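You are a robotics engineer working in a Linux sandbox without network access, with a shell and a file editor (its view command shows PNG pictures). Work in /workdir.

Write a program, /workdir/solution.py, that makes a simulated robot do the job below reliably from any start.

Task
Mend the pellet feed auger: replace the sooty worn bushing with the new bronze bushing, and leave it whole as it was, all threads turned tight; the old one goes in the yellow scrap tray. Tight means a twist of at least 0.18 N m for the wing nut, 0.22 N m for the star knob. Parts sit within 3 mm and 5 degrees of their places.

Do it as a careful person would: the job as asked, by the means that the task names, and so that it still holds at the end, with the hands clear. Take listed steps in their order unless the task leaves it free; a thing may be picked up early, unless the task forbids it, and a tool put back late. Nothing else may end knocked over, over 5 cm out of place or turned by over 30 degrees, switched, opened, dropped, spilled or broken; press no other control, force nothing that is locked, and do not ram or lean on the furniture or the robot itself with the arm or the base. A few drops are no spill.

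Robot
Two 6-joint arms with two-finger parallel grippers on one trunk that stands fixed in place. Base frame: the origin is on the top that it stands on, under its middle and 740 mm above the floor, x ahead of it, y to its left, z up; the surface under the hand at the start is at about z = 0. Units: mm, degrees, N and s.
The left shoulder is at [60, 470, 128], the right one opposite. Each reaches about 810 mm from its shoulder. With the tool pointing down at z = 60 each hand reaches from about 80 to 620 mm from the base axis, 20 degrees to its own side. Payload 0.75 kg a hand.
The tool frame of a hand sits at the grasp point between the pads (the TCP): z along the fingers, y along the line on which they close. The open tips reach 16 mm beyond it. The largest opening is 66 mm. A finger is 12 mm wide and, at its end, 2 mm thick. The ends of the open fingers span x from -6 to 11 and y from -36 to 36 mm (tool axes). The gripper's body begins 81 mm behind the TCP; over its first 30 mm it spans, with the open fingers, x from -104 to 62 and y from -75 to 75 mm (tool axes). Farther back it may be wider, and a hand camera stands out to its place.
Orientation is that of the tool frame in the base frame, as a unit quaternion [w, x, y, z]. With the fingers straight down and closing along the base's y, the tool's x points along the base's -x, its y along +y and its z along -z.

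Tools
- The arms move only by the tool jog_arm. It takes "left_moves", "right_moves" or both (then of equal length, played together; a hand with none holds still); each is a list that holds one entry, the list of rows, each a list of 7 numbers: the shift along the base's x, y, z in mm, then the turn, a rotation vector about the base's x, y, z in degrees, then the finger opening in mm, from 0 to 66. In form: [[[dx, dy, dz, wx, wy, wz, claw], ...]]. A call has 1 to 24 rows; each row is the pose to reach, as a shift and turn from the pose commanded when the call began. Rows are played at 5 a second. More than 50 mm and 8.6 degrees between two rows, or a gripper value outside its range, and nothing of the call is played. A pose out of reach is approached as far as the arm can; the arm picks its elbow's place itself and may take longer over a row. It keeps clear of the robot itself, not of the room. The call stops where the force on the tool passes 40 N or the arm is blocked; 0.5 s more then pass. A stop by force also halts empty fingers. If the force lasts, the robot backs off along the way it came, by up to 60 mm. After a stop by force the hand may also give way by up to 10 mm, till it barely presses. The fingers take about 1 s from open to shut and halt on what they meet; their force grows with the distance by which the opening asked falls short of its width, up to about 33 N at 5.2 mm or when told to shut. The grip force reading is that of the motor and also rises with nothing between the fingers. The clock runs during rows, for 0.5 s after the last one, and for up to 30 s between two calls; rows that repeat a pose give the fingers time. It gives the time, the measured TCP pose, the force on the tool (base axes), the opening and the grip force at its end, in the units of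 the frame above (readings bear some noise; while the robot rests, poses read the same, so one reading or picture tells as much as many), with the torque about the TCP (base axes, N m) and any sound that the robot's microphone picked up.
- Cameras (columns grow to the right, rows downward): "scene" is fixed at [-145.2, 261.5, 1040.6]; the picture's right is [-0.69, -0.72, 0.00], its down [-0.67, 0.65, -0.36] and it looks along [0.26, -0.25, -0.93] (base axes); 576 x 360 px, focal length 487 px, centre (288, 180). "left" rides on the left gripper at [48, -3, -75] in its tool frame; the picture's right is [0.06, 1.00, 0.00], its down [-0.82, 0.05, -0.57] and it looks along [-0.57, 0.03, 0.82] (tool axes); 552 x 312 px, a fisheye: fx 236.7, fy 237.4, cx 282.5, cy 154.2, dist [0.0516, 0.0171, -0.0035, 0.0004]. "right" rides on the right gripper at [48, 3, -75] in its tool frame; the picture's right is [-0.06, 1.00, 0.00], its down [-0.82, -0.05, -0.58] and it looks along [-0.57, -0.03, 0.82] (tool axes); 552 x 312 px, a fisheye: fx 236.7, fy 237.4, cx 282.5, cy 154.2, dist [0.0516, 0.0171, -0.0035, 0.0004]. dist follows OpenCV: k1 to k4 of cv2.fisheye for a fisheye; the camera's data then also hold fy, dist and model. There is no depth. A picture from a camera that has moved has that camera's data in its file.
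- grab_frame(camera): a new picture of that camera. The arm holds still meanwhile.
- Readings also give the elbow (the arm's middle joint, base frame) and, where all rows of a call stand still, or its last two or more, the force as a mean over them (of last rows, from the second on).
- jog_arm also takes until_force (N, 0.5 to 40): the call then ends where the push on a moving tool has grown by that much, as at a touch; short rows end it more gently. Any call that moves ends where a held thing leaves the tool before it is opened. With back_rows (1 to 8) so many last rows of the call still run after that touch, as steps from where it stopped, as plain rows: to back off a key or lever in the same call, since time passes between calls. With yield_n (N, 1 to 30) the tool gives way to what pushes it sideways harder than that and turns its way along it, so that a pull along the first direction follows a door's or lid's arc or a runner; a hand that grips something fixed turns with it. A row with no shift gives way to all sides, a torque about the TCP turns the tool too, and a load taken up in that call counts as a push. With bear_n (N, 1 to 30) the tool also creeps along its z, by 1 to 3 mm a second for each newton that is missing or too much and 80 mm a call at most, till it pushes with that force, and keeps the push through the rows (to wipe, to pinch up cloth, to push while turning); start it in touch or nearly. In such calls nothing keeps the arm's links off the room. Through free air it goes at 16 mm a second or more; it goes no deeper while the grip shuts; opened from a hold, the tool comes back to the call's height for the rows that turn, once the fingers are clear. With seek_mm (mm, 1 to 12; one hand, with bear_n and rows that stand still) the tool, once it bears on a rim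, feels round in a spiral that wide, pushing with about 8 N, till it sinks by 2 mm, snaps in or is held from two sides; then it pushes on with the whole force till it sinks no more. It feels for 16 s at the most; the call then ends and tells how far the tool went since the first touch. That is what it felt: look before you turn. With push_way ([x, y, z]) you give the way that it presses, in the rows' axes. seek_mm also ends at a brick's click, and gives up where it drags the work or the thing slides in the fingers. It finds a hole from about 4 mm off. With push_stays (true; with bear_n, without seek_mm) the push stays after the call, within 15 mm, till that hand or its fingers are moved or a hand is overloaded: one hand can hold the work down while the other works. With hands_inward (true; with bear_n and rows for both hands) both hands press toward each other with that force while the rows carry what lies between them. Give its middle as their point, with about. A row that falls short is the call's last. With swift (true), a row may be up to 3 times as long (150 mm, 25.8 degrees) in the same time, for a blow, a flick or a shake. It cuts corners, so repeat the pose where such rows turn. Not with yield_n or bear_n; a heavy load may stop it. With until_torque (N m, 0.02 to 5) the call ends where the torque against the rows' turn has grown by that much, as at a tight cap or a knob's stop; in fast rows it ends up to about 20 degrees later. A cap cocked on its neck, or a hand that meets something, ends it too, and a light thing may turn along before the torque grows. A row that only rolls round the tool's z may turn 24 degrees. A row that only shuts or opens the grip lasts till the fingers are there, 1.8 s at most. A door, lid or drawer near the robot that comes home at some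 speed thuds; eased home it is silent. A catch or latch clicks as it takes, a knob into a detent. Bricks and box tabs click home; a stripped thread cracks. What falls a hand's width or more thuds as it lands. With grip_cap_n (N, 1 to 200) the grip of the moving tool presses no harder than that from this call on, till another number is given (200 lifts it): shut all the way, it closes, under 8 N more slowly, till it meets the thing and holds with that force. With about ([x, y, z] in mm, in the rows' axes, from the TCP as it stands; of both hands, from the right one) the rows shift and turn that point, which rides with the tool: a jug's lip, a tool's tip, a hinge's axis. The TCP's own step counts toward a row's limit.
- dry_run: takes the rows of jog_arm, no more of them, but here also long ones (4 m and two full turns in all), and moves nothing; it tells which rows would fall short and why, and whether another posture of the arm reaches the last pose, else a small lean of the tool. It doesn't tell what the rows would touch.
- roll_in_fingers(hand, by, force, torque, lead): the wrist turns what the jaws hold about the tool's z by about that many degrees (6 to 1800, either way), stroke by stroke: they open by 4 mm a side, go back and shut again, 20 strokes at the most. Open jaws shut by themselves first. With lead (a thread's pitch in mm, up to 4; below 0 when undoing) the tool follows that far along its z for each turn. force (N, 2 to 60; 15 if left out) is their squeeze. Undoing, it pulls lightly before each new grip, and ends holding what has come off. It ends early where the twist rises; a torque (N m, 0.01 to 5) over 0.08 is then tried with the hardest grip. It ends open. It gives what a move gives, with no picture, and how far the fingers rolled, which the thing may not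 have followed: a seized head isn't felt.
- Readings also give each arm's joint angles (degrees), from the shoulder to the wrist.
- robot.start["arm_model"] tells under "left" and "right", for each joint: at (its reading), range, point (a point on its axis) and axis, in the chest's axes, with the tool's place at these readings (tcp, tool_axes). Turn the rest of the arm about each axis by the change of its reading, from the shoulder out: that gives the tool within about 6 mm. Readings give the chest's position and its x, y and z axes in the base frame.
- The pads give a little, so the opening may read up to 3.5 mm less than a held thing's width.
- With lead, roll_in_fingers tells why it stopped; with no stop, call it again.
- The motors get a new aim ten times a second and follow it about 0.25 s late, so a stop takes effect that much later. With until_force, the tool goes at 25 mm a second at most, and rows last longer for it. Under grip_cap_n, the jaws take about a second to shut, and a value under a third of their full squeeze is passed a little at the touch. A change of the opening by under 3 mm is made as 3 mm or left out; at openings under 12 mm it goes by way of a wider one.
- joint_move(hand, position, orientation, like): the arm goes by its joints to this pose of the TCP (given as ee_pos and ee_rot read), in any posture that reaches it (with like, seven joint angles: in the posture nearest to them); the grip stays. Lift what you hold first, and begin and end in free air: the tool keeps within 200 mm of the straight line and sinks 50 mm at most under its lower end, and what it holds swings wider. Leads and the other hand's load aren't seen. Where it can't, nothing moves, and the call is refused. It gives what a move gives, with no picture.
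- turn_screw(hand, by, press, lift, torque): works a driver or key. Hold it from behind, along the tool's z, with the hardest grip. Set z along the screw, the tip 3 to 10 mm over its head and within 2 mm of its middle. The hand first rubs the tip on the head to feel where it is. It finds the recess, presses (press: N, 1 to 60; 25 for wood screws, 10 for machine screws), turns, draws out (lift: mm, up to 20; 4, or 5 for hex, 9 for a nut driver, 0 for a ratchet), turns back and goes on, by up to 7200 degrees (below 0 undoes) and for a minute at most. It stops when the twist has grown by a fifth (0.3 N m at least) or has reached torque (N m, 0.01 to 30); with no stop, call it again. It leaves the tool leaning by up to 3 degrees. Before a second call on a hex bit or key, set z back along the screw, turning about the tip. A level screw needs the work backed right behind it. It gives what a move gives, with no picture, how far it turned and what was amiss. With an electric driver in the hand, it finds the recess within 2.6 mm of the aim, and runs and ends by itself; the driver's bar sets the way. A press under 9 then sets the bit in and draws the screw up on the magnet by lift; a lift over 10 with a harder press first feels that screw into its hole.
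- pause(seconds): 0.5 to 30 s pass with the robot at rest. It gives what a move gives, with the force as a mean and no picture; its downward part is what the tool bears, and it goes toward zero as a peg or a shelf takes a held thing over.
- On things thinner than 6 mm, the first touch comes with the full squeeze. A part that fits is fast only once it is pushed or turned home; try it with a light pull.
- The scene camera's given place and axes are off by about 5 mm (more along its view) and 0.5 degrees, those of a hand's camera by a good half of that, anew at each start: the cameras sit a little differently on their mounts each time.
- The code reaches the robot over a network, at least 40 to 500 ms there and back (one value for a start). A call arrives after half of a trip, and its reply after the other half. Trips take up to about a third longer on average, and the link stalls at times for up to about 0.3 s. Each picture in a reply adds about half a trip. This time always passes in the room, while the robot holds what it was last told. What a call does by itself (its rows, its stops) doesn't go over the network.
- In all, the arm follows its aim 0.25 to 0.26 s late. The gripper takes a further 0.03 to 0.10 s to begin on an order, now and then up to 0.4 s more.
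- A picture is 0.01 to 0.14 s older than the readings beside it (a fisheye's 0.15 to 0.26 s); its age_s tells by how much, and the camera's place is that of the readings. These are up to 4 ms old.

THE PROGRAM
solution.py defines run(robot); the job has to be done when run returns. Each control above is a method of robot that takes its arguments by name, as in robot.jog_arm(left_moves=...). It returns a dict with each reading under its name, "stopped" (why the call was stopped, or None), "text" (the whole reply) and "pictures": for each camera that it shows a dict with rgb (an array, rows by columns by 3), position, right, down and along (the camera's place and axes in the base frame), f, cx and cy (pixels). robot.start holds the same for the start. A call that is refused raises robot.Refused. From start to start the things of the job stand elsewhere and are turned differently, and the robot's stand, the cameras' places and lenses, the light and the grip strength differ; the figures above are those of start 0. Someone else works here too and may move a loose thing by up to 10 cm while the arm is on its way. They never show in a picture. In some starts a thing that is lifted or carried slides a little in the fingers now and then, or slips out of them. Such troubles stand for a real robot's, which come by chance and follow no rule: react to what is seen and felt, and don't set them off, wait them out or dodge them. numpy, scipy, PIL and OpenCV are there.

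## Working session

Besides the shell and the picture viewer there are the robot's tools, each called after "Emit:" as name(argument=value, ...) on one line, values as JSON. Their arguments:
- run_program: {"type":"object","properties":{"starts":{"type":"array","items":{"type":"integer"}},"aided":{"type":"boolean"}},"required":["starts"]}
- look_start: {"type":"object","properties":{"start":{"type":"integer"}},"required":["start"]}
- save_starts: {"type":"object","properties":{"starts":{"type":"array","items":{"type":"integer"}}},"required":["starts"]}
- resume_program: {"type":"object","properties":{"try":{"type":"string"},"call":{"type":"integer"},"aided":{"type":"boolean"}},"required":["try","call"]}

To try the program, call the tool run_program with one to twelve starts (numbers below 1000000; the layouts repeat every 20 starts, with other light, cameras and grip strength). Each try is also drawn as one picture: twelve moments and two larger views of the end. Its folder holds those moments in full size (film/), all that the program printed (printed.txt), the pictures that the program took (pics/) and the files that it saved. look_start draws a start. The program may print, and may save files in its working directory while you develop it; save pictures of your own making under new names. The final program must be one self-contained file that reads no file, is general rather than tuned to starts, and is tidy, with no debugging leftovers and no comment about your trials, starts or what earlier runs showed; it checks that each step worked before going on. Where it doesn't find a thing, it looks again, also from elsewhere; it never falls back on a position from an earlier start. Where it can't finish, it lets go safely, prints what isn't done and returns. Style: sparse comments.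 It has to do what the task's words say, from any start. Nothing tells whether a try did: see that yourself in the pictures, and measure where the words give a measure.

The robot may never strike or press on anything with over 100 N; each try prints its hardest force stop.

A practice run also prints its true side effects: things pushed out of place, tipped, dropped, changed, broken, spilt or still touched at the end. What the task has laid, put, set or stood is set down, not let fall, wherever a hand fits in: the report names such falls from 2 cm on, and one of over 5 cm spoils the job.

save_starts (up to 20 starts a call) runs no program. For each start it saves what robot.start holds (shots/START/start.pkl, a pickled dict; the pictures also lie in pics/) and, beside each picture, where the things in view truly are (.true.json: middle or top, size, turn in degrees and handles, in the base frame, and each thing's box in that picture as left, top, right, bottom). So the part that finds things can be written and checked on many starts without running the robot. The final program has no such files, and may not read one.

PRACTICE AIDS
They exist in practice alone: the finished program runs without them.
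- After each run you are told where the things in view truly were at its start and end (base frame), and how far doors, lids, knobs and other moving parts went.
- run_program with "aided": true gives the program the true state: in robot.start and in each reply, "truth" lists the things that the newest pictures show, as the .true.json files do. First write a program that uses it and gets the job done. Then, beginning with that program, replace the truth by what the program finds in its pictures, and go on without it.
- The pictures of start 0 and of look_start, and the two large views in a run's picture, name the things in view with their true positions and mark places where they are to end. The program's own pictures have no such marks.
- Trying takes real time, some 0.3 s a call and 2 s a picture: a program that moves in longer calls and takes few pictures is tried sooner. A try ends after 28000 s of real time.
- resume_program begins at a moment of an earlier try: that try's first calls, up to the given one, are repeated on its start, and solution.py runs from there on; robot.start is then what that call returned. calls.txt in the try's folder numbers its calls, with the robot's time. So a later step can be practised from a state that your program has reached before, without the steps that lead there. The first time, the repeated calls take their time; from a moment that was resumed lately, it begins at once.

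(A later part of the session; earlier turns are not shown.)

```bash
cd /workdir && cat src/60_find.py src/65_bench.py
```

```text
def tint(view, name):
    """How much each pixel has the colour of that name, from 0 to 1, whatever the light's cast."""
    light = np.log(view.rgb.astype(np.float32) + 12)
    ratios = light[..., :2] - light[..., 1:]
    u, v = np.moveaxis(ratios - np.median(ratios[(view.lab[..., 0] > 45) & ~view.masked], 0), -1, 0)
    strength = {"red": (u - np.maximum(v, 0) - 0.15) / 0.3, "yellow": (v - 1.5 * u - 0.1) / 0.2,
                "bronze": np.minimum(u + v - 0.2, 2 * v - u) / 0.3}[name]
    return cv2.GaussianBlur(np.clip(strength, 0, 1), (0, 0), 0.8)


def morph(mask, operation, radius):
    disc = cv2.getStructuringElement(cv2.MORPH_ELLIPSE, (2 * radius + 1,) * 2)
    return cv2.morphologyEx(mask.astype(np.uint8), operation, disc) > 0


def regions(mask, least):
    count, labels, stats, _ = cv2.connectedComponentsWithStats(mask.astype(np.uint8), connectivity=4)
    return [labels == i for i in range(1, count) if stats[i, cv2.CC_STAT_AREA] >= least]


def busy(view, limit):
    """Pixels that are on an edge or dark, as no bare table is."""
    lab = cv2.GaussianBlur(view.lab, (0, 0), 0.9)
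    slope = np.hypot(*(np.linalg.norm(cv2.Sobel(lab, cv2.CV_32F, i, 1 - i) / 8, axis=2) for i in (0, 1)))
    return (slope > limit) | (lab[..., 0] < 30)


def tabletop(view):
    """Pixels of the wide plain stretches."""
    marks = sum(regions(busy(view, 1.6), 30), view.masked | (np.linalg.norm(view.lab[..., 1:], axis=2) > 30))
    wide = regions(morph(~marks, cv2.MORPH_ERODE, 3 if view.k is None else 9), 2000 if view.k is None else 800)
    return morph(sum(wide, np.zeros_like(marks)), cv2.MORPH_DILATE, 3 if view.k is None else 9)


class Table:
    """A map of the table: where it is bare, and what stands on it besides the job's things."""

    CELL, LOW, HIGH = 4.0, np.array([-40.0, -600.0]), np.array([640.0, 600.0])
    TALLEST = 270.0

    def __init__(self):
        self.grid = np.stack(np.meshgrid(*(np.arange(a, b, self.CELL) for a, b in zip(self.LOW, self.HIGH)), [0.0], indexing="ij"), -1)[:, :, 0]
        self.bare = np.zeros(self.grid.shape[:2], bool)
        self.obstacles = self.cells(24) + Z * self.TALLEST

    def index(self, P):
        i = np.clip(np.round((np.asarray(P)[..., :2] - self.LOW) / self.CELL).astype(int), 0, np.subtract(self.bare.shape, 1))
        return i[..., 0], i[..., 1]

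    def cells(self, step):
        return self.grid[::int(step / self.CELL), ::int(step / self.CELL)].reshape(-1, 3)

    def heap(self, blocked):
        """Points on the top and sides of what covers these cells: it leans back where it faces the robot, else it is sheer."""
        soft = cv2.GaussianBlur(blocked.astype(np.float32), (0, 0), 6)
        rim, (ahead, aside) = blocked & ~morph(blocked, cv2.MORPH_ERODE, 3), np.gradient(soft)
        foot = blocked & ~morph(blocked, cv2.MORPH_ERODE, 1) & (ahead > 1.2 * np.abs(aside))
        height = np.minimum(15 + 2.7 * self.CELL * cv2.distanceTransform((~foot).astype(np.uint8), cv2.DIST_L2, 5), self.TALLEST)
        layers = [(blocked, height), *((rim & (height > z), 0 * height + z) for z in np.arange(15, self.TALLEST, 30))]
        return np.vstack([(self.grid + Z * z[..., None])[::3, ::3][where[::3, ::3]] for where, z in layers])

    def assume_full(self, middle):
        """Until the table is charted, takes it for a pit with the work at its bottom."""
        cells = self.cells(16)
        height = 2 * np.linalg.norm(cells - middle, axis=1) - 160
        self.obstacles = (cells + Z * np.minimum(height, self.TALLEST)[:, None])[height > 20]

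    def covered(self, points, margin):
        """The cells under these points, with a margin."""
        mask = np.zeros(self.bare.shape, bool)
        mask[self.index(points)] = True
        return morph(morph(mask, cv2.MORPH_CLOSE, 3), cv2.MORPH_DILATE, round(margin / self.CELL))

    def chart(self, views, middle, known):
        """Maps the table from the views; known are points of the things that count apart."""
        distance, none = np.linalg.norm(self.grid - middle, axis=2), np.zeros_like(self.bare)
        plain = (morph(self.top(view, tabletop(view), 0)[0] > 0.5, cv2.MORPH_ERODE, 1) for view in views)
        bare = sum((r for mask in plain for r in regions(mask, 30) if distance[r].min() < 380), none)
        bare = morph(sum((r for r in regions(morph(bare, cv2.MORPH_OPEN, 2), 2000) if distance[r].min() < 250), none), cv2.MORPH_DILATE, 1)
        rest = ~morph(bare, cv2.MORPH_DILATE, 1) & ~self.covered(np.vstack([known, ROBOT_POINTS]), 24)
        blocked = morph(sum(regions(morph(rest, cv2.MORPH_OPEN, 9), 300), none), cv2.MORPH_CLOSE, 20)
        self.bare = morph(bare, cv2.MORPH_DILATE, 1) & ~blocked
        self.obstacles = np.vstack([ROBOT_POINTS, self.heap(cv2.dilate(blocked.astype(np.uint8), np.ones((1, 7))) > 0)])

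    def top(self, view, image, z):
        """The image as it lies on the level z, and where the view shows that level."""
        uv = view.pixels(self.grid + Z * z)
        seen = view.clear(uv)
        return view.sample(uv, image.astype(np.float32)) * seen, seen

    def stamp(self, cue, seen, half, count, yaws=range(0, 180, 6)):
        """The best places, as (score, pose), of a rectangle that holds the cue while its surround does not."""
        def mean(part):
            return np.divide(*(cv2.filter2D(a.astype(np.float32), -1, part / part.sum()) + b for a, b in ((cue, 0), (seen, 0.15))))

        n = int(norm(half) / self.CELL) + 6
        cells = np.stack(np.mgrid[-n:n + 1, -n:n + 1], -1) * self.CELL
        outs = [(np.abs(cells @ rot(Z * yaw)[:2, :2]) - half).max(-1) for yaw in yaws]
        scores = [mean(out < 0) - 1.5 * mean((out > 5) & (out < 22)) for out in outs]
        best, turn, found = np.max(scores, 0), np.argmax(scores, 0), []
        for _ in range(count):
            i = np.unravel_index(best.argmax(), best.shape)
            found.append((best[i], upright(self.grid[i], yaws[turn[i]])))
            best[np.linalg.norm(self.grid - self.grid[i], axis=2) < max(40, 0.7 * max(half))] = -1
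        return [place for place in found if place[0] > 0.12]

    def spot(self, view, colour, z, half, shape):
        """Places of a big coloured thing whose edges the view bears out, as (score, pose), the best first."""
        found = []
        for score, guess in self.stamp(*self.top(view, tint(view, colour), z), half, 3):
            T, share = fit_part(view, shape, guess, np.diag(np.square([8, 8, 3, 0.7, 0.7, 6])), (7, 5, 4, 3, 3, 2, 2, 2), step=4)
            found.append((score * share, upright(T[:3, 3] * (1, 1, 0), yaw_of(T))))
        return sorted(found, key=lambda place: -place[0])

    def blobs(self, views, points, colour, half):
        """Small things on the table, as (score, pose), apart from the things that the points stand for."""
        relief = np.zeros(self.bare.shape, np.float32)
        np.maximum.at(relief, self.index(points), points[:, 2])
        relief = cv2.dilate(cv2.morphologyEx(relief, cv2.MORPH_CLOSE, np.ones((5, 5), np.uint8)), np.ones((3, 3), np.uint8))
        cue, weight = 0, 0
        for view in views:
            marks = morph(busy(view, 3.5), cv2.MORPH_CLOSE, 2)
            top, seen = self.top(view, np.maximum(tint(view, colour), 0.4 * marks) if colour else marks, 10)
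            eye = view.pose[:3, 3]
            for z in (3, *range(10, int(min(self.TALLEST, eye[2])), 10)):
                seen &= relief[self.index(self.grid + (eye - self.grid) * max(z - 10, 0) / (eye[2] - 10))] < z
            cue, weight = cue + top * seen, weight + seen
        yaws = range(0, 180, 6) if half[0] > 2 * half[1] else (0,)
        return self.stamp(cue / np.maximum(weight, 1), weight > 0, half, 20, yaws)

    def bareness(self, p):
        return cv2.blur(self.bare.astype(np.float32), (11, 11))[self.index(p)]

    def room(self, taken):
        """A function that gives how far a place is from all that is not bare table."""
        used = np.zeros(self.bare.shape, np.uint8)
        used[self.index(taken)] = 1
        free = self.bare & (cv2.morphologyEx(used, cv2.MORPH_CLOSE, np.ones((5, 5), np.uint8)) == 0)
        distance = cv2.distanceTransform(np.pad(free, 1).astype(np.uint8), cv2.DIST_L2, 5)[1:-1, 1:-1] * self.CELL
        return lambda p: distance[self.index(p)]


class Bench:
    """What is known of the things on the table, and the moving about and looking that keeps it true."""

    HOVER = 35.0
    ON_TABLE = 2, 2, 1.5, 0.01, 0.01, 6  # how far a fit may move a loose part

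    def __init__(self, robot):
        self.robot, self.cal, self.table = robot, Calibration(), Table()
        self.arms = [Arm(robot, name, self.cal) for name in ("left", "right")]
        shaft = (SHAFT_TOP, 3.0), (SHAFT_THREAD, 2.4)
        self.old = Part("worn bushing", BUSHING, (0, 0, 82), shaft)
        self.new = Part("new bushing", BUSHING, (0, 0, 82), (*shaft, (SHOULDER, 0.5), (94, 0.5)), "bronze", pinned=False)
        self.plate = Part("retainer plate", PLATE, (0, 0, 106), (*shaft, (SHOULDER, 0.8), (STUD_TOP, 0.9), (STUD_THREAD, 1.0)), "red")
        self.nuts = [Part(f"{which} wing nut", NUT, (STUD * i, 0, STUD_THREAD), [(STUD_TOP, 0.7)])
                     for which, i in (("first", 1), ("second", -1))]
        self.gear = Part("drive gear", GEAR, (0, 0, SHOULDER), [(SHAFT_TOP, 0.9), (SHAFT_THREAD, 0.4)])
        self.knob = Part("star knob", KNOB, (0, 0, SHAFT_THREAD), [(SHAFT_TOP, 0.7)])
        self.parts = [self.old, self.new, self.plate, *self.nuts, self.gear, self.knob]
        self.tray, self.scene_shift = None, np.zeros(3)

    @property
    def arm(self):
        """The arm that works on the auger."""
        return self.arms[0]

    def where(self, part):
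        return self.cal.auger() @ part.pose if part.pinned else part.pose

    def holder(self, part):
        return next((arm for arm in self.arms if arm.load is part), None)

    def lying(self, without=None):
        """The parts that are in no hand and whose place is known."""
        return [p for p in self.parts if p is not without and p.pose is not None]

    def things(self, without=None):
        """Points on the auger, the tray and the parts."""
        points = [carry(self.cal.auger(), HOUSING_POINTS), *(carry(self.where(p), p.kind.points) for p in self.lying(without))]
        return np.vstack(points + ([] if self.tray is None else [carry(self.tray, TRAY_POINTS)]))

    def planner(self, arm, without=None):
        return Planner(arm, np.vstack([self.things(without), self.table.obstacles]))

    def hiders(self, arm, without=None):
        """What may hide edges, as (solids, pose)."""
        solids = [(p.kind.bulk, self.where(p)) for p in self.lying(without)]
        return solids + ([(arm.load.kind.bulk, arm.tool @ arm.grasp)] if arm.load else [])

    def check_load(self, arm):
        if arm.load and arm.opening < 2:
            part, arm.load = arm.load, None
            part.lose(arm.tool @ arm.grasp)
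            raise Trouble(f"the {part.name} slipped out of the fingers")

    def go(self, arm, goal, claw=66.0):
        """Takes the hand through free air to a true pose, or to joint angles; a hand that holds something stays shut."""
        claw = None if arm.load else claw
        q = goal if np.ndim(goal) == 1 else arm.reach(goal, spare=0.4)
        for _ in range(0 if q is None else 2):
            if arm.adrift:
                arm.resync()
            for leg in self.planner(arm).route(q, max(arm.opening, claw or 0)):
                reply = arm.travel(leg, claw)
                self.check_load(arm)
                if reply["stopped"]:
                    break
            if np.abs(arm.q - q).max() < 2.5:
                return
            arm.adrift = True
        arm.shunned.append(goal if q is None else arm.tool_at(q))
        raise Trouble("the arm finds no way to a pose")

    def home(self, arm):
        if np.abs(arm.q - Arm.HOME).max() > 3:
            self.go(arm, Arm.HOME)

    def use(self, arm):
        """Clears the other arm away, and calibrates this one before its first work."""
        self.home(self.arms[arm is self.arm])
        if not arm.calibrated and not self.calibrate(arm):
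            raise Trouble(f"the {arm.name} hand cannot make out the auger")

    def glance(self, arm, target, distance, floor, turn=0.0, slant=15.0):
        """Takes the hand, no lower than floor, to where its camera looks down on the target; tells whether it can."""
        hands, costs = [], []
        for lean in (20, 5, 35, -10, -25, -40):
            for aside in (0, 25, -25, 55, -55, 90, -90):
                hand = hand_pose((0, 0, 0), heading(target - arm.shoulder) + arm.side * (turn + aside), lean)
                hand[:3, 3] = target - carry(hand, arm.lens[:3, 3] + rot(-Y * 18) @ Z * distance)
                hands.append(raised(hand, max(0, floor - hand[2, 3])))
                costs.append(abs(lean - slant) / 25 + abs(aside) / 60)
        found = self.planner(arm).cheapest(np.array(hands), costs, (66.0, 0, False))
        if found:
            self.go(arm, hands[found[0][1]])
        return bool(found)

    def see_auger(self, arm, wide=False):
        view, to_auger = arm.look(), inv(self.cal.auger())
        plated = self.plate.pinned and self.plate.pose[2, 3] < self.plate.seat[2, 3] + 3
        shape = HOUSING + [SEATED_PLATE] * int(plated)
        others = [(solids, to_auger @ T) for solids, T in self.hiders(arm, self.plate if plated else None)]
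        if wide and arm.opening > 60:
            arm.fit_fingers(view)
        view.fits = arm.fit_auger(view, shape, others, wide)
        if wide and plated and not view.fits:
            for _, T in self.table.spot(view, *AUGER_MARK)[:1]:
                T = rolled(T, 180 * (T[:3, 0] @ self.cal.auger()[:3, 0] < 0))
                view.fits = arm.fit_auger(view, shape, others, wide, inv(T) @ view.pose)
        return view

    def calibrate(self, arm):
        """Looks at the auger from several sides; tells whether it is there."""
        good = 0
        for n, turn in enumerate((60, 0, -60, 120, 20, -100, 80)):
            if self.glance(arm, self.cal.auger()[:3, 3] + Z * 100, *((215, 225) if good else (250, 255)), turn):
                good += self.see_auger(arm, wide=True).fits
            if good >= 4 or (n >= 2 and not good):
                break
        arm.calibrated = good >= 2
        return arm.calibrated

    def scene(self):
        for arm in self.arms:
            self.home(arm)
        view = View(self.robot.grab_frame(camera="scene")["pictures"]["scene"])
        view.pose = pose(p=self.scene_shift) @ view.read
        return view

    def overview(self, arm):
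        """Pictures of the table from high above."""
        self.home(self.arms[arm is self.arm])
        return [self.see_auger(arm) if arm.calibrated else arm.look()
                for x, y in ((230, -140), (180, 60), (330, 60), (180, 300), (330, 420))
                if self.glance(arm, np.array([x, y * arm.side, 0.0]), 420, 305)]

    def sweeps(self, near, views=None):
        """Ever wider looks for something, each a list of views."""
        if views:
            yield views
        arm = next((arm for arm in self.arms if arm.load), self.arm)
        if near is not None:
            self.use(arm)
            for turn in (0, 80):
                yield [arm.look()] if self.glance(arm, near * (1, 1, 0), 330, 200, turn) else []
        yield [self.scene(), *self.overview(arm)]
        self.use(self.arms[arm is self.arm])
        yield self.overview(self.arms[arm is self.arm])

    def find_auger(self, views):
        """Tries the likeliest places of the auger until a hand's camera bears one out."""
        found = [(score, T, view) for view in views for score, T in self.table.spot(view, *AUGER_MARK)]
        for _, T, view in sorted(found, key=lambda place: -place[0])[:2]:
            self.cal.suppose(T)
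            self.table.assume_full(T[:3, 3])
            self.arms.sort(key=lambda arm: norm(arm.shoulder - T[:3, 3]))
            self.home(self.arms[1])
            if self.calibrate(self.arm):
                self.scene_shift += (self.cal.auger()[:3, 3] - T[:3, 3]) * (view.k is None)
                return True
        self.table = Table()
        return False

    def find_tray(self, views=None):
        for views in self.sweeps(None if views else self.tray[:3, 3], views):
            found = [(score + 0.1 * (view.k is not None), T) for view in views
                     for score, T in self.table.spot(view, *TRAY_MARK) if score > 0.25]
            if found:
                self.tray = max(found, key=lambda place: place[0])[1]
                return
        raise Trouble("the yellow tray is not to be found")

    def see_tray(self, arm):
        """Corrects the tray's place from just above it, or seeks it if it has gone."""
        view = arm.look()
        T, share = fit_part(view, TRAY, slide_into_place(view, TRAY, self.tray, 24)[0], np.diag(np.square([6, 6, 2, 0.3, 0.3, 4])),
                            (9, 7, 5, 4, 3, 2, 2), self.hiders(arm), step=3)
        if share < 0.55:
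            self.find_tray()
            raise Trouble("the tray is not where it was")
        self.tray = upright(T[:3, 3] * (1, 1, 0), yaw_of(T))

    def survey(self):
        scene = self.scene()
        if not (self.arm.calibrated or self.find_auger([scene]) or any(self.find_auger(self.overview(arm)) for arm in list(self.arms))):
            raise Trouble("the auger is not to be found")
        scene.pose = pose(p=self.scene_shift) @ scene.read
        views = [scene, *self.overview(self.arm)]
        self.find_tray(views)
        self.table.chart(views, self.cal.auger()[:3, 3], self.things())
        self.search(self.new, views)
        self.table.chart(views, self.cal.auger()[:3, 3], self.things())

    def match(self, view, shape, guesses, spread, camera=None, others=()):
        """Fits the edges from each guess; gives the best pose and its share of edges met."""
        fits = [fit_part(view, shape, guess, np.diag(np.square(spread)), (7, 5, 4, 3, 2, 2), others, camera) for guess in guesses]
        return max(fits, key=lambda fit: fit[1])

    def see_part(self, arm, part, guesses=None):
        """Corrects the part's pose from a close look; tells whether it is there."""
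        view, shape = self.see_auger(arm) if part.pinned else arm.look(), part.kind.shape(part.tilt())
        turns = {NUT: range(-75, 91, 15), KNOB: range(-24, 25, 12), GEAR: (-5, 0, 5)}.get(part.kind, (0,))
        guesses = [rolled(T, turn) for T in guesses or [self.where(part)] for turn in (turns if part.tilt() < 30 else (0,))]
        if not part.pinned:
            guesses += [slide_into_place(view, shape, T, 24)[0] for T in guesses]
        T, share = self.match(view, shape, guesses, [0.7, 0.7, 2, 0.3, 0.3, 6] if part.pinned else self.ON_TABLE,
                              others=[(HOUSING, self.cal.auger()), *self.hiders(arm, part)])
        if share < 0.55:
            return False
        local = inv(self.cal.auger()) @ T
        part.pose = upright((*part.seat[:2, 3], local[2, 3]), yaw_of(local)) if part.pinned else T
        return True

    def see_load(self, arm, view=None):
        """Finds how the part sits in the fingers, also where it has slid or swung in them."""
        view, part = view or arm.look(), arm.load
        self.check_load(arm)
        shape, spread = part.kind.shape(part.tilt()), [1.5, 0.3, 1.5, 0.7, 2, 5 if part.kind is NUT else 2]
        guesses = [rolled(arm.grasp, turn) for turn in ((0, -22, 22) if shape is NUT.edges else (0,))]
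        T, share = self.match(view, shape, guesses, spread, arm.mount())
        if share < 0.7:
            pads = pose(p=Z * PADS)
            guesses = [pads @ pose(rot(Y * tip), (x, 0, z)) @ inv(pads) @ guess for guess in guesses
                       for x in (-4, 0, 4) for z in (0, 4) for tip in (-9, 0, 9)]
            T, share = max((T, share + 0.1), self.match(view, shape, guesses, spread, arm.mount()), key=lambda fit: fit[1])
        if share > 0.6:
            arm.grasp = T
        return view

    def blobs(self, part, views, obstacles):
        """Where, within the hands' working area, the views show something that may be the part; the likeliest first."""
        def likelihood(score, p):
            near = self.cal.auger()[:3, 3] if part.last_seen is None else part.last_seen
            return score * (0.3 + self.table.bareness(p)) / (1 + (norm((p - near)[:2]) / 200) ** 2)

        points, high = np.vstack([self.things(part), obstacles]), part.kind.high
        found = self.table.blobs(views, points, part.colour, high[:2] if part.kind is PLATE else high[[0, 0]])
        found.sort(key=lambda blob: -likelihood(blob[0], blob[1][:3, 3]))
        return [T for _, T in found if 10 < T[0, 3] < 520 and abs(T[1, 3]) < 580 and self.vacant(part)(T[:3, 3])]

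    def vacant(self, part):
        """A function that tells whether the other things leave a place on the table to the part."""
        points = np.vstack([self.things(part), ROBOT_POINTS])
        points = points[(points[:, 2] > 5) & (points[:, 2] < 45), :2]
        return lambda p: np.linalg.norm(points - p[:2], axis=1).min() > 11

    def sightings(self, arm, part, view, T):
        """For each tilt at which the part may rest, the pose near T that meets the view best, with its share."""
        kind, vacant, found = part.kind, self.vacant(part), {}
        for tilt, rests in itertools.groupby(kind.rests, key=lambda rest: rest[0]):
            yaws = range(0, 360, 15) if tilt % 180 else range(0, kind.period, 5 if kind is GEAR else 15)
            slid = [slide_into_place(view, kind.shape(tilt), rolled(T, yaw) @ kind.laid(*rest), 56) for rest in rests for yaw in yaws]
            guesses = [guess for guess, _ in sorted(slid, key=lambda place: -place[1]) if vacant(kind.middle(guess))]
            if guesses:
                found[tilt] = self.match(view, kind.shape(tilt), guesses[:4], self.ON_TABLE,
                                         others=[(HOUSING, self.cal.auger()), *self.hiders(arm, part)])
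        return found

    def inspect(self, part, blob):
        """Looks closely at something on the table, from above and aslant; tells whether both looks show the part."""
        def look(T, *way):
            if any(self.glance(arm, T[:3, 3] + Z * 10, distance, 80, *way) for distance in (150, 210)):
                return self.sightings(arm, part, arm.look(), T)

        for arm in sorted(self.arms, key=lambda arm: norm(blob[:3, 3] - arm.shoulder) > 560):
            if arm.load or norm(blob[:3, 3] - arm.shoulder) > 760:
                continue
            self.use(arm)
            first, middle = look(blob), part.kind.middle
            if first is None:
                continue
            T, share = max(first.values(), key=lambda fit: fit[1], default=(None, 0))
            second = share > 0.6 and look(upright(middle(T) * (1, 1, 0), yaw_of(T)), 70, -10) or {}
            both = [((first[tilt][1] + share) / 2, T) for tilt, (T, share) in second.items()
                    if tilt in first and norm(middle(T) - middle(first[tilt][0])) < 10]
            share, T = max(both, key=lambda fit: fit[0], default=(0, None))
            part.pose = T if share > 0.66 else None
            return share > 0.66
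        return False

    def on_pin(self, part):
        """Looks whether a part that was let go over its pin has come to rest on it."""
        seat = self.cal.auger() @ part.seat
        if part.last_seen is None or norm((part.last_seen - seat[:3, 3])[:2]) > 15:
            return False
        self.use(self.arm)
        if not self.glance(self.arm, seat[:3, 3] + Z * 20, 160, SHAFT_TOP + 55, 45):
            return False
        part.pinned, part.pose = True, part.seat
        heights = (part.kind.travel,) if part.kind.pitch else (0, *(gate - seat[2, 3] for gate, _ in part.gates[1:]))
        if not self.see_part(self.arm, part, [raised(seat, height) for height in heights]):
            part.pinned, part.pose = False, None
        return part.pinned

    def search(self, part, views=None):
        """Finds a part whose place is not known."""
        if part.pose is not None or self.holder(part) or self.on_pin(part):
            return
        tried = []
        for views in filter(None, self.sweeps(part.last_seen, views)):
            # Close to an obstacle the part may have been charted as a piece of it.
            for obstacles, count in ((self.table.obstacles, 3), (ROBOT_POINTS, 2 * (len(views) > 1))):
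                fresh = [T for T in self.blobs(part, views, obstacles) if sum(norm(T[:3, 3] - p) < 25 for p in tried) < 1 + (count > 2)]
                for blob in fresh[:count]:
                    tried.append(blob[:3, 3])
                    if self.inspect(part, blob):
                        return
        raise Trouble(f"the {part.name} is not to be found")
```

```bash
cd /workdir && cat src/70_job.py src/80_run.py
```

```text
class Pin:
    """Where a pin may be, beside its supposed place, judged by where a part has passed or caught on it."""

    GRID = np.mgrid[-6:6.1:0.3, -6:6.1:0.3].transpose(1, 2, 0)

    def __init__(self):
        self.chance = (1 + (self.GRID ** 2).sum(2) / 6) ** -2.5

    def note(self, offset, play, passed):
        within = 1 / (1 + (np.linalg.norm(self.GRID - offset, axis=2) / (play + (0.8 if passed else 0.4))) ** 6)
        self.chance *= 0.03 + within if passed else 1 - 0.9 * within

    def likeliest(self):
        return self.GRID.reshape(-1, 2)[cv2.GaussianBlur(self.chance, (0, 0), 2).argmax()]


class Job(Bench):
    """The steps of the repair. Each goes on from however the things then are, so it can be tried again."""

    TIGHT = 0.55  # read at the wrist, whose own friction is in it

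    def steps(self):
        stack = [self.plate, *self.nuts, self.gear, self.knob]
        return [("find the auger, the tray and the new bushing", self.survey, ()),
                *((f"take off the {part.name}", self.take_off, (part,)) for part in stack[::-1]),
                ("put the worn bushing in the tray", self.scrap, ()),
                *((f"fit the {part.name}", self.fit, (part,)) for part in (self.new, *stack)),
                ("clear the hands", self.withdraw, ())]

    def spots(self, part, tilt=0.0, near=None):
        """Free places on the table for the part, tilted so far."""
        room, cells = self.table.room(self.things(part)), self.table.cells(20)
        near = self.cal.auger()[:3, 3] + (30, 190 * self.arm.side, 0) if near is None else near
        half, end = (20, 50) if part.kind is PLATE else (part.kind.high[0], 0)
        tall = self.table.obstacles[self.table.obstacles[:, 2] > 160] * (1, 1, 0)
        cells = cells[room(cells) > half + 25]
        costs = [norm(p - near) / 120 + (130 - np.linalg.norm(tall - p, axis=1).min(initial=130)) / 30 for p in cells]
        poses = np.reshape([upright(p, yaw) for p in cells for yaw in range(0, 360, 30)], (-1, 4, 4))
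        free = room(carry_all(poses, np.outer((-end, 0, end), X))).min(1) - half
        costs = np.repeat(costs, 12) + np.maximum(0, 50 - free) / 12
        best = [i for i in np.argsort(costs) if free[i] > 25][:2400]
        return Places(costs[best], poses[best] @ part.kind.laid(tilt), self.HOVER)

    def seats(self, part):
        seat, rise = self.cal.auger() @ part.seat, part.top + 12 - part.seat[2, 3]
        turns = np.arange(0, 360, 180 if part.kind is PLATE else 15)
        return Places(3.0 * (part.kind in (GEAR, PLATE)) * (turns > 0), np.array([rolled(seat, turn) for turn in turns]), max(self.HOVER, rise))

    def in_tray(self):
        poses = np.array([upright((x, y, TRAY_FLOOR), yaw) for x in range(-36, 37, 12) for y in range(-20, 21, 10) for yaw in range(0, 360, 15)])
        return Places(np.linalg.norm(poses[:, :2, 3], axis=1) / 40, self.tray @ poses @ BUSHING.laid(self.old.tilt()), self.HOVER + 10)

    def rise(self, part):
        """How far a part must rise to be clear of its pin or of the things around it."""
        return max(self.HOVER, part.top + 10 - part.pose[2, 3]) if part.pinned else self.HOVER

    def hold(self, arm, part, places):
        return self.planner(arm, part).hold(part.kind, self.where(part), self.rise(part), places)

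    def close_on(self, arm, part):
        """Shuts the fingers on the part; tells whether they have it."""
        arm.grip(0)
        return abs(arm.opening - part.kind.grip(part.pose)[1]) < 5

    def pick(self, arm, part, places):
        """Grips the part so that it can go to one of the places, and lifts it clear."""
        self.use(arm)
        kind = part.kind
        for _ in range(3):
            source, hold, rise = self.where(part), self.hold(arm, part, places), self.rise(part)
            if hold is None:
                raise Trouble(f"no way to grip the {part.name}")
            self.go(arm, raised(source @ hold, rise), kind.grip(source)[2])
            if rise > self.HOVER + 5:
                arm.move(raised(source @ hold, self.HOVER))
            if not self.see_part(arm, part) and not part.pinned:
                part.lose(source)
                raise Trouble(f"the {part.name} is not where it was")
            moved = gap(self.where(part), source)
            if kind.period == 15 and part.tilt() < 30:
                hold = rolled(np.eye(4), -moved[5]) @ hold
            elif abs(moved[5]) > 12:
                continue
            break
        goal = self.where(part) @ hold
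        if norm(moved[:2]) > 2.5:
            arm.move(raised(goal, self.HOVER - 8))
        arm.approach(goal)
        if not self.close_on(arm, part):
            if not part.pinned:
                part.lose(source)
            raise Trouble(f"the fingers missed the {part.name}")
        self.lift(arm, part)

    def lift(self, arm, part):
        grasp, rise = inv(arm.tool) @ self.where(part), self.rise(part)
        grasp[1, 3] = -grasp[1, 2] * part.kind.grip(part.pose)[0]
        arm.load, arm.grasp = part, grasp
        part.lifted_at, part.pose, part.pinned = part.tilt(), None, False
        arm.move(raised(arm.tool, rise), 8)
        self.check_load(arm)
        self.see_load(arm)

    def hover(self, arm, places):
        """Takes the held part to just above the best of the places, which it gives."""
        place = self.planner(arm).place_for_load(places)
        if place is None:
            raise Trouble(f"no place for the {arm.load.name}")
        self.go(arm, raised(place @ inv(arm.grasp), places.rise))
        return place

    def set_down(self, arm, places):
        part, place = arm.load, self.hover(arm, places)
        self.see_load(arm)
        goal = place @ inv(arm.grasp)
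        arm.move(raised(goal, 7), 8)
        for depth in (2, 4.5, 7, 9.5):
            self.check_load(arm)
            if arm.adrift:
                break
            arm.move(raised(goal, -depth), 3)
            if arm.tool[2, 3] - goal[2, 3] + depth > 1.5:
                break
        self.check_load(arm)
        off = gap(arm.tool @ arm.grasp, place)
        if off[2] > 8:
            self.table.bare &= np.linalg.norm(self.table.grid - place[:3, 3], axis=2) > 40
            raise Trouble(f"something is in the way of the {part.name}")
        arm.load, part.pose = None, nudge(place, off * (1, 1, 0, 0, 0, 1))
        self.let_go(arm)
        if not self.see_part(arm, part):
            part.lose(place)
            raise Trouble(f"the {part.name} does not stand where it was put")

    def let_go(self, arm):
        arm.release()
        arm.move(raised(arm.tool, self.HOVER), 10)

    def relay(self, part, places, arms):
        """An arm and spots to which it can take the part as it lies, so that one of the arms gets it to the places."""
        spots = self.spots(part, part.tilt(), np.array([230.0, 0, 0]))
        middles = carry_all(spots.poses, [Z * part.kind.grip(part.pose)[0]])[:, 0]
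        for second in arms:
            planner, untried, good = self.planner(second, part), np.ones(len(middles), bool), []
            while untried.any() and len(good) < 24:
                distance = np.linalg.norm(middles - middles[untried.argmax()], axis=1)
                untried &= distance > 45
                here = np.flatnonzero(distance < 1)
                if part.kind.period == 15 and part.tilt() % 179 < 1:
                    good += list(here) * (planner.hold(part.kind, spots.poses[here[0]], spots.rise, places) is not None)
                else:
                    good += [i for i in here if planner.hold(part.kind, spots.poses[i], spots.rise, places) is not None]
            good = Places(spots.costs[good], spots.poses[good], spots.rise)
            for first in self.arms:
                if self.hold(first, part, good) is not None:
                    return first, good
        if not part.pinned:
            part.lose(part.pose)
        raise Trouble(f"no hand can bring the {part.name} to its place")

    def make_room(self, part):
        """Takes away a loose part that lies close by this one; tells whether there was any."""
        mine = carry(self.where(part), part.kind.points)
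        for other in self.lying(part):
            close = np.linalg.norm(mine - other.pose[:3, 3], axis=1).min() < 30 + other.kind.high[0]
            if close and not other.pinned and other is not self.old:
                spots = self.spots(other, other.tilt())
                for arm in self.arms:
                    if self.hold(arm, other, spots) is not None:
                        self.pick(arm, other, spots)
                        self.set_down(arm, spots)
                        return True
        return False

    def fetch(self, part, places, arms):
        """Gets the part into one of these arms' hands so that it can go to one of the places; rights it on the way."""
        arm = self.holder(part)
        if arm in arms and self.planner(arm).place_for_load(places) is not None:
            return arm
        if arm:
            self.put_aside(arm)
        self.search(part)
        if part.pinned and part.kind.pitch:
            self.unscrew(self.arm, part, places)
            return self.arm
        for _ in range(8):
            goals, hands = places, arms
            if part.tilt() > tilt_of(places.poses[0]) + 30:
                goals, hands = self.spots(part, 90 * (part.tilt() > 150), part.pose[:3, 3]), self.arms
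            arm = next((arm for arm in hands if self.hold(arm, part, goals) is not None), None)
            if arm is None and self.make_room(part):
                continue
            if arm is None:
                arm, goals = self.relay(part, goals, hands)
            self.pick(arm, part, goals)
            if goals is places:
                return arm
            self.set_down(arm, goals)
        raise Trouble(f"the {part.name} cannot be set upright")

    def put_aside(self, arm):
        """Sets the held part down, upright if the hand can."""
        part = arm.load
        near = None if arm is self.arm else arm.tool[:3, 3] * (1, 1, 0)
        for tilt in (0, part.tilt(), 90):
            spots = self.spots(part, tilt, near)
            if self.planner(arm).place_for_load(spots) is not None:
                break
        self.set_down(arm, spots)

    def regrip(self, arm, part, end, start, stop):
        """Opens, rolls from start to stop (degrees from the pose end) and shuts again."""
        n = max(1, int(np.ceil(abs(stop - start) / 23)))
        goals = [raised(rolled(end, start + (stop - start) * t), hump(lean_of(end), t)) for t in np.arange(n + 1) / n]
        arm.follow(goals, STROKE_OPEN, learn=0.4)
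        arm.arrive(goals[-1], 1.5, 1.2)
        if not self.close_on(arm, part):
            raise Trouble(f"the fingers lost the {part.name}")

    def stroke(self, arm, end, start, stop, rise, step, aside=np.eye(4), **options):
        """Rolls the shut hand, which is aside of the pose end, from start to stop while it rises; gives how far it got."""
        n, before = max(1, int(np.ceil(abs(stop - start) / step))), arm.q[5]
        goals = [raised(rolled(end, start + (stop - start) * t), rise * t) @ aside for t in np.arange(1, n + 1) / n]
        reply = arm.follow(goals, eager=0, **options)
        return abs(arm.q[5] - before), reply["stopped"]

    def comes_off(self, arm):
        """Pulls lightly at the gripped part."""
        before = arm.tool
        for pull in (5, 8):
            arm.move(raised(before, pull), 3)
            if arm.tool[2, 3] - before[2, 3] > pull / 2 + 1:
                return True
            if arm.tool[2, 3] - before[2, 3] < 1.2:
                break
        arm.move(before, 4, eager=0)
        return False

    def unscrew(self, arm, part, places):
        """Undoes a nut or knob and lifts it off."""
        self.use(arm)
        kind, height, opening = part.kind, max(0, part.pose[2, 3] - part.seat[2, 3]), part.kind.grip(part.pose)[2]
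        hold = self.planner(arm, part).hold(kind, self.cal.auger() @ part.seat, self.HOVER, places, strokes=True)
        if hold is None:
            raise Trouble(f"no way to turn the {part.name}")

        def end():
            return raised(self.cal.auger() @ part.seat @ hold, min(height, kind.travel))

        def first_roll():
            return 183 - (183 - yaw_of(hold) + yaw_of(part.pose)) % kind.period

        self.go(arm, raised(rolled(end(), first_roll()), self.HOVER), opening)
        if not self.see_part(arm, part) and not self.see_part(arm, part):
            part.lose(end())
            raise Trouble(f"the {part.name} is not to be seen")
        if abs(part.pose[2, 3] - part.seat[2, 3] - height) > 2.5:
            height = max(0, part.pose[2, 3] - part.seat[2, 3])
        start = first_roll()
        goal = raised(rolled(end(), start), lean_of(hold) / 10 * abs(np.sin(np.radians(start))))
        self.go(arm, raised(goal, self.HOVER - 5), opening)
        arm.approach(goal)
        if not self.close_on(arm, part):
            raise Trouble(f"the fingers missed the {part.name}")
        for _ in range(24):
            gain = kind.pitch * start / 360
            _, stopped = self.stroke(arm, end(), start, 0, min(gain, max(0, kind.travel - height)), 20)
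            height += gain
            part.pose = upright(part.seat[:3, 3] + Z * min(height, kind.travel), yaw_of(hold))
            if height > kind.travel - 0.8 * kind.pitch and self.comes_off(arm):
                part.pose = rolled(inv(self.cal.auger()) @ arm.tool @ inv(hold), yaw_of(hold))
                return self.lift(arm, part)
            if stopped:
                raise Trouble(f"the {part.name} does not turn")
            start = 180
            self.regrip(arm, part, end(), 0, start)
        raise Trouble(f"the {part.name} does not come off")

    def insert(self, arm, part):
        """Lowers the held part onto its pin, trying again nearby where it catches; gives the hand's pose there."""
        kind = part.kind
        seat = self.planner(arm).place_for_load(self.seats(part))
        if seat is None:
            raise Trouble(f"no way to bring the {part.name} to its seat")
        yaw, bottom = yaw_of(inv(self.cal.auger()) @ seat), part.seat[2, 3] + kind.travel

        def hand(z, offset=(0, 0), twist=0.0):
            return self.cal.auger() @ upright((*(part.seat[:2, 3] + offset), z), yaw + twist) @ inv(arm.grasp)

        def foot():
            self.check_load(arm)
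            return (inv(self.cal.auger()) @ arm.tool @ arm.grasp)[:3, 3] - (*part.seat[:2, 3], 0)

        def caught(gate):
            return foot()[2] > gate - 2.8

        def stir(gate, twist):
            middle = foot()[:2]
            for lap in np.arange(36, 1081, 36).reshape(3, -1):
                if caught(gate):
                    arm.follow([hand(gate - 5, middle + rot(Z * a)[:2, 0] * (0.6 + a / 360), twist) for a in lap])

        def has_slid():
            before = arm.grasp
            self.see_load(arm)
            return norm(gap(arm.grasp, before)[:3]) > 1.2

        self.go(arm, hand(part.top + 12))
        self.see_load(arm, self.see_auger(arm))
        pin, twist, drift = Pin(), 0.0, np.zeros(2)
        for gate, play in part.gates:
            for n in range(12):
                offset = pin.likeliest()
                if n and kind is PLATE and gate <= STUD_TOP:
                    twist = (0, 1.2, -1.2, 0, 2.4, -2.4)[n % 6]
                if n or gate == part.top or play < 1:
                    arm.move(hand(gate + 4, offset, twist), 5)
                    arm.settle(hand(gate + 4, offset, twist), 0.5, 2.0, tries=1 + (gate == part.top))
                    self.check_load(arm)
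                arm.move(hand(gate - 5.5, offset - drift, twist), 2.5)
                if caught(gate) and gate < part.top:
                    stir(gate, twist)
                    pin = Pin() if has_slid() else pin
                elif caught(gate):
                    drift = np.clip(drift + 0.7 * (foot()[:2] - offset), -2.5, 2.5)
                pin.note(foot()[:2], play, not caught(gate))
                if not caught(gate):
                    break
                arm.move(raised(arm.tool, 5), 5)
                pin = Pin() if n % 2 and has_slid() else pin
            else:
                raise Trouble(f"the {part.name} does not go on")
        offset = pin.likeliest()
        arm.move(hand(bottom - 3.5, offset, twist), 3)
        if foot()[2] > bottom + 3:
            raise Trouble(f"the {part.name} does not go down")
        arm.load, part.pinned, part.pose = None, True, upright((*part.seat[:2, 3], bottom), yaw)
        return hand(bottom, offset, twist)

    def screw_on(self, arm, part, top):
        """Turns a nut or knob from the thread's start until it is tight."""
        kind, turned, roll = part.kind, 0.0, 0.0
        turns = kind.travel / kind.pitch
        aside = pose(p=Z * PADS - carry(arm.grasp, Z * (kind.pinch + lean_of(top) / 15)))
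        # The pads of a leaning hand rub up and down on the part, most at the ends of a stroke.
        rub = np.sin(np.radians(lean_of(top))) * kind.width / 35

        def tight():
            return arm.twist >= self.TIGHT + rub * abs(np.cos(np.radians(roll)))

        for _ in range(20):
            end = raised(top @ inv(aside), -min(kind.travel, kind.pitch * turned / 360) - 0.5)
            if turned:
                self.regrip(arm, part, end, roll, 0)
            pressed, off = raised(end, -3.0 * (turned < 500)), np.eye(4) if turned else aside
            roll, stopped = self.stroke(arm, pressed, 0, 180, -kind.pitch / 2, 8 if turned > (turns - 1.2) * 360 else 20,
                                        off, until_torque=0.15 + rub)
            if turned < 500 and norm(gap(arm.tool, rolled(end, roll) @ off)[:2]) > 3 + kind.pinch / 5:
                self.stroke(arm, end, roll, 0, 0, 20, off)
                arm.load, part.pinned, part.pose = part, False, None
                raise Trouble(f"the {part.name} is cocked on its thread")
            for _ in range(40 if stopped else 0):
                if roll > 176 or tight():
                    break
                before = arm.q[5]
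                arm.send([np.r_[0, 0, 0, arm.tool[:3, 2] * 6]])
                roll += abs(arm.q[5] - before)
            turned += roll
            part.pose = upright(part.seat[:3, 3] + Z * max(0, kind.travel - kind.pitch * turned / 360), yaw_of(part.pose) - roll)
            if tight():
                break
        if not tight() or turned < (turns - 1.5) * 360:
            raise Trouble(f"the {part.name} does not run down its thread")

    def take_off(self, part):
        self.search(part)
        if part.pinned:
            (self.unscrew if part.kind.pitch else self.pick)(self.arm, part, self.spots(part))
        if self.arm.load:
            self.put_aside(self.arm)

    def scrap(self):
        self.search(self.old)
        if self.old.pose is None or (np.abs(inv(self.tray) @ self.where(self.old))[:3, 3] > (60, 45, 35)).any():
            arm = self.fetch(self.old, self.in_tray(), self.arms)
            self.hover(arm, self.in_tray())
            self.see_tray(arm)
            self.set_down(arm, self.in_tray())

    def fit(self, part):
        arm = self.fetch(part, self.seats(part), [self.arm])
        top = self.insert(arm, part)
        if part.kind.pitch:
            self.screw_on(arm, part, top)
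        self.let_go(arm)
        if self.see_part(arm, part) and part.pose[2, 3] > part.seat[2, 3] + 3:
            raise Trouble(f"the {part.name} stands above its seat")
        self.back_off()

    def back_off(self):
        """Lets go of what is fast, and takes each hand straight up out of the work."""
        for arm in self.arms:
            if not arm.load and arm.claw < 1:
                arm.release()
            planner = self.planner(arm)
            for _ in range(6):
                up = arm.reach(raised(arm.tool, 20), spare=0.4)
                if up is None or planner.room_at(arm.q, arm.opening) > 10:
                    break
                arm.move(raised(arm.tool, 20), 10)
                self.check_load(arm)

    def withdraw(self):
        for arm in self.arms:
            if arm.load:
                self.put_aside(arm)
            self.home(arm)

    def attempt(self, step, arguments=(), tries=8):
        """Runs a step, and again after each mishap; gives the last mishap if it never gets through."""
        trouble = None
        for arm in self.arms:
            arm.shunned = []
        for _ in range(tries):
            try:
                if trouble:
                    self.back_off()
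                step(*arguments)
                return None
            except (Trouble, self.robot.Refused) as mishap:
                trouble = mishap
                print(f"Mishap: {mishap}.")
        return trouble


def run(robot):
    job = Job(robot)
    steps = job.steps()
    for i, (_, step, arguments) in enumerate(steps):
        trouble = job.attempt(step, arguments)
        if trouble:
            job.attempt(job.back_off, tries=2)
            job.attempt(job.withdraw, tries=3)
            print(f"Giving up, as {trouble}. Not done:", "; ".join(what for what, _, _ in steps[i:]) + ".")
            return
    print("The auger is mended and the worn bushing is in the tray.")
```

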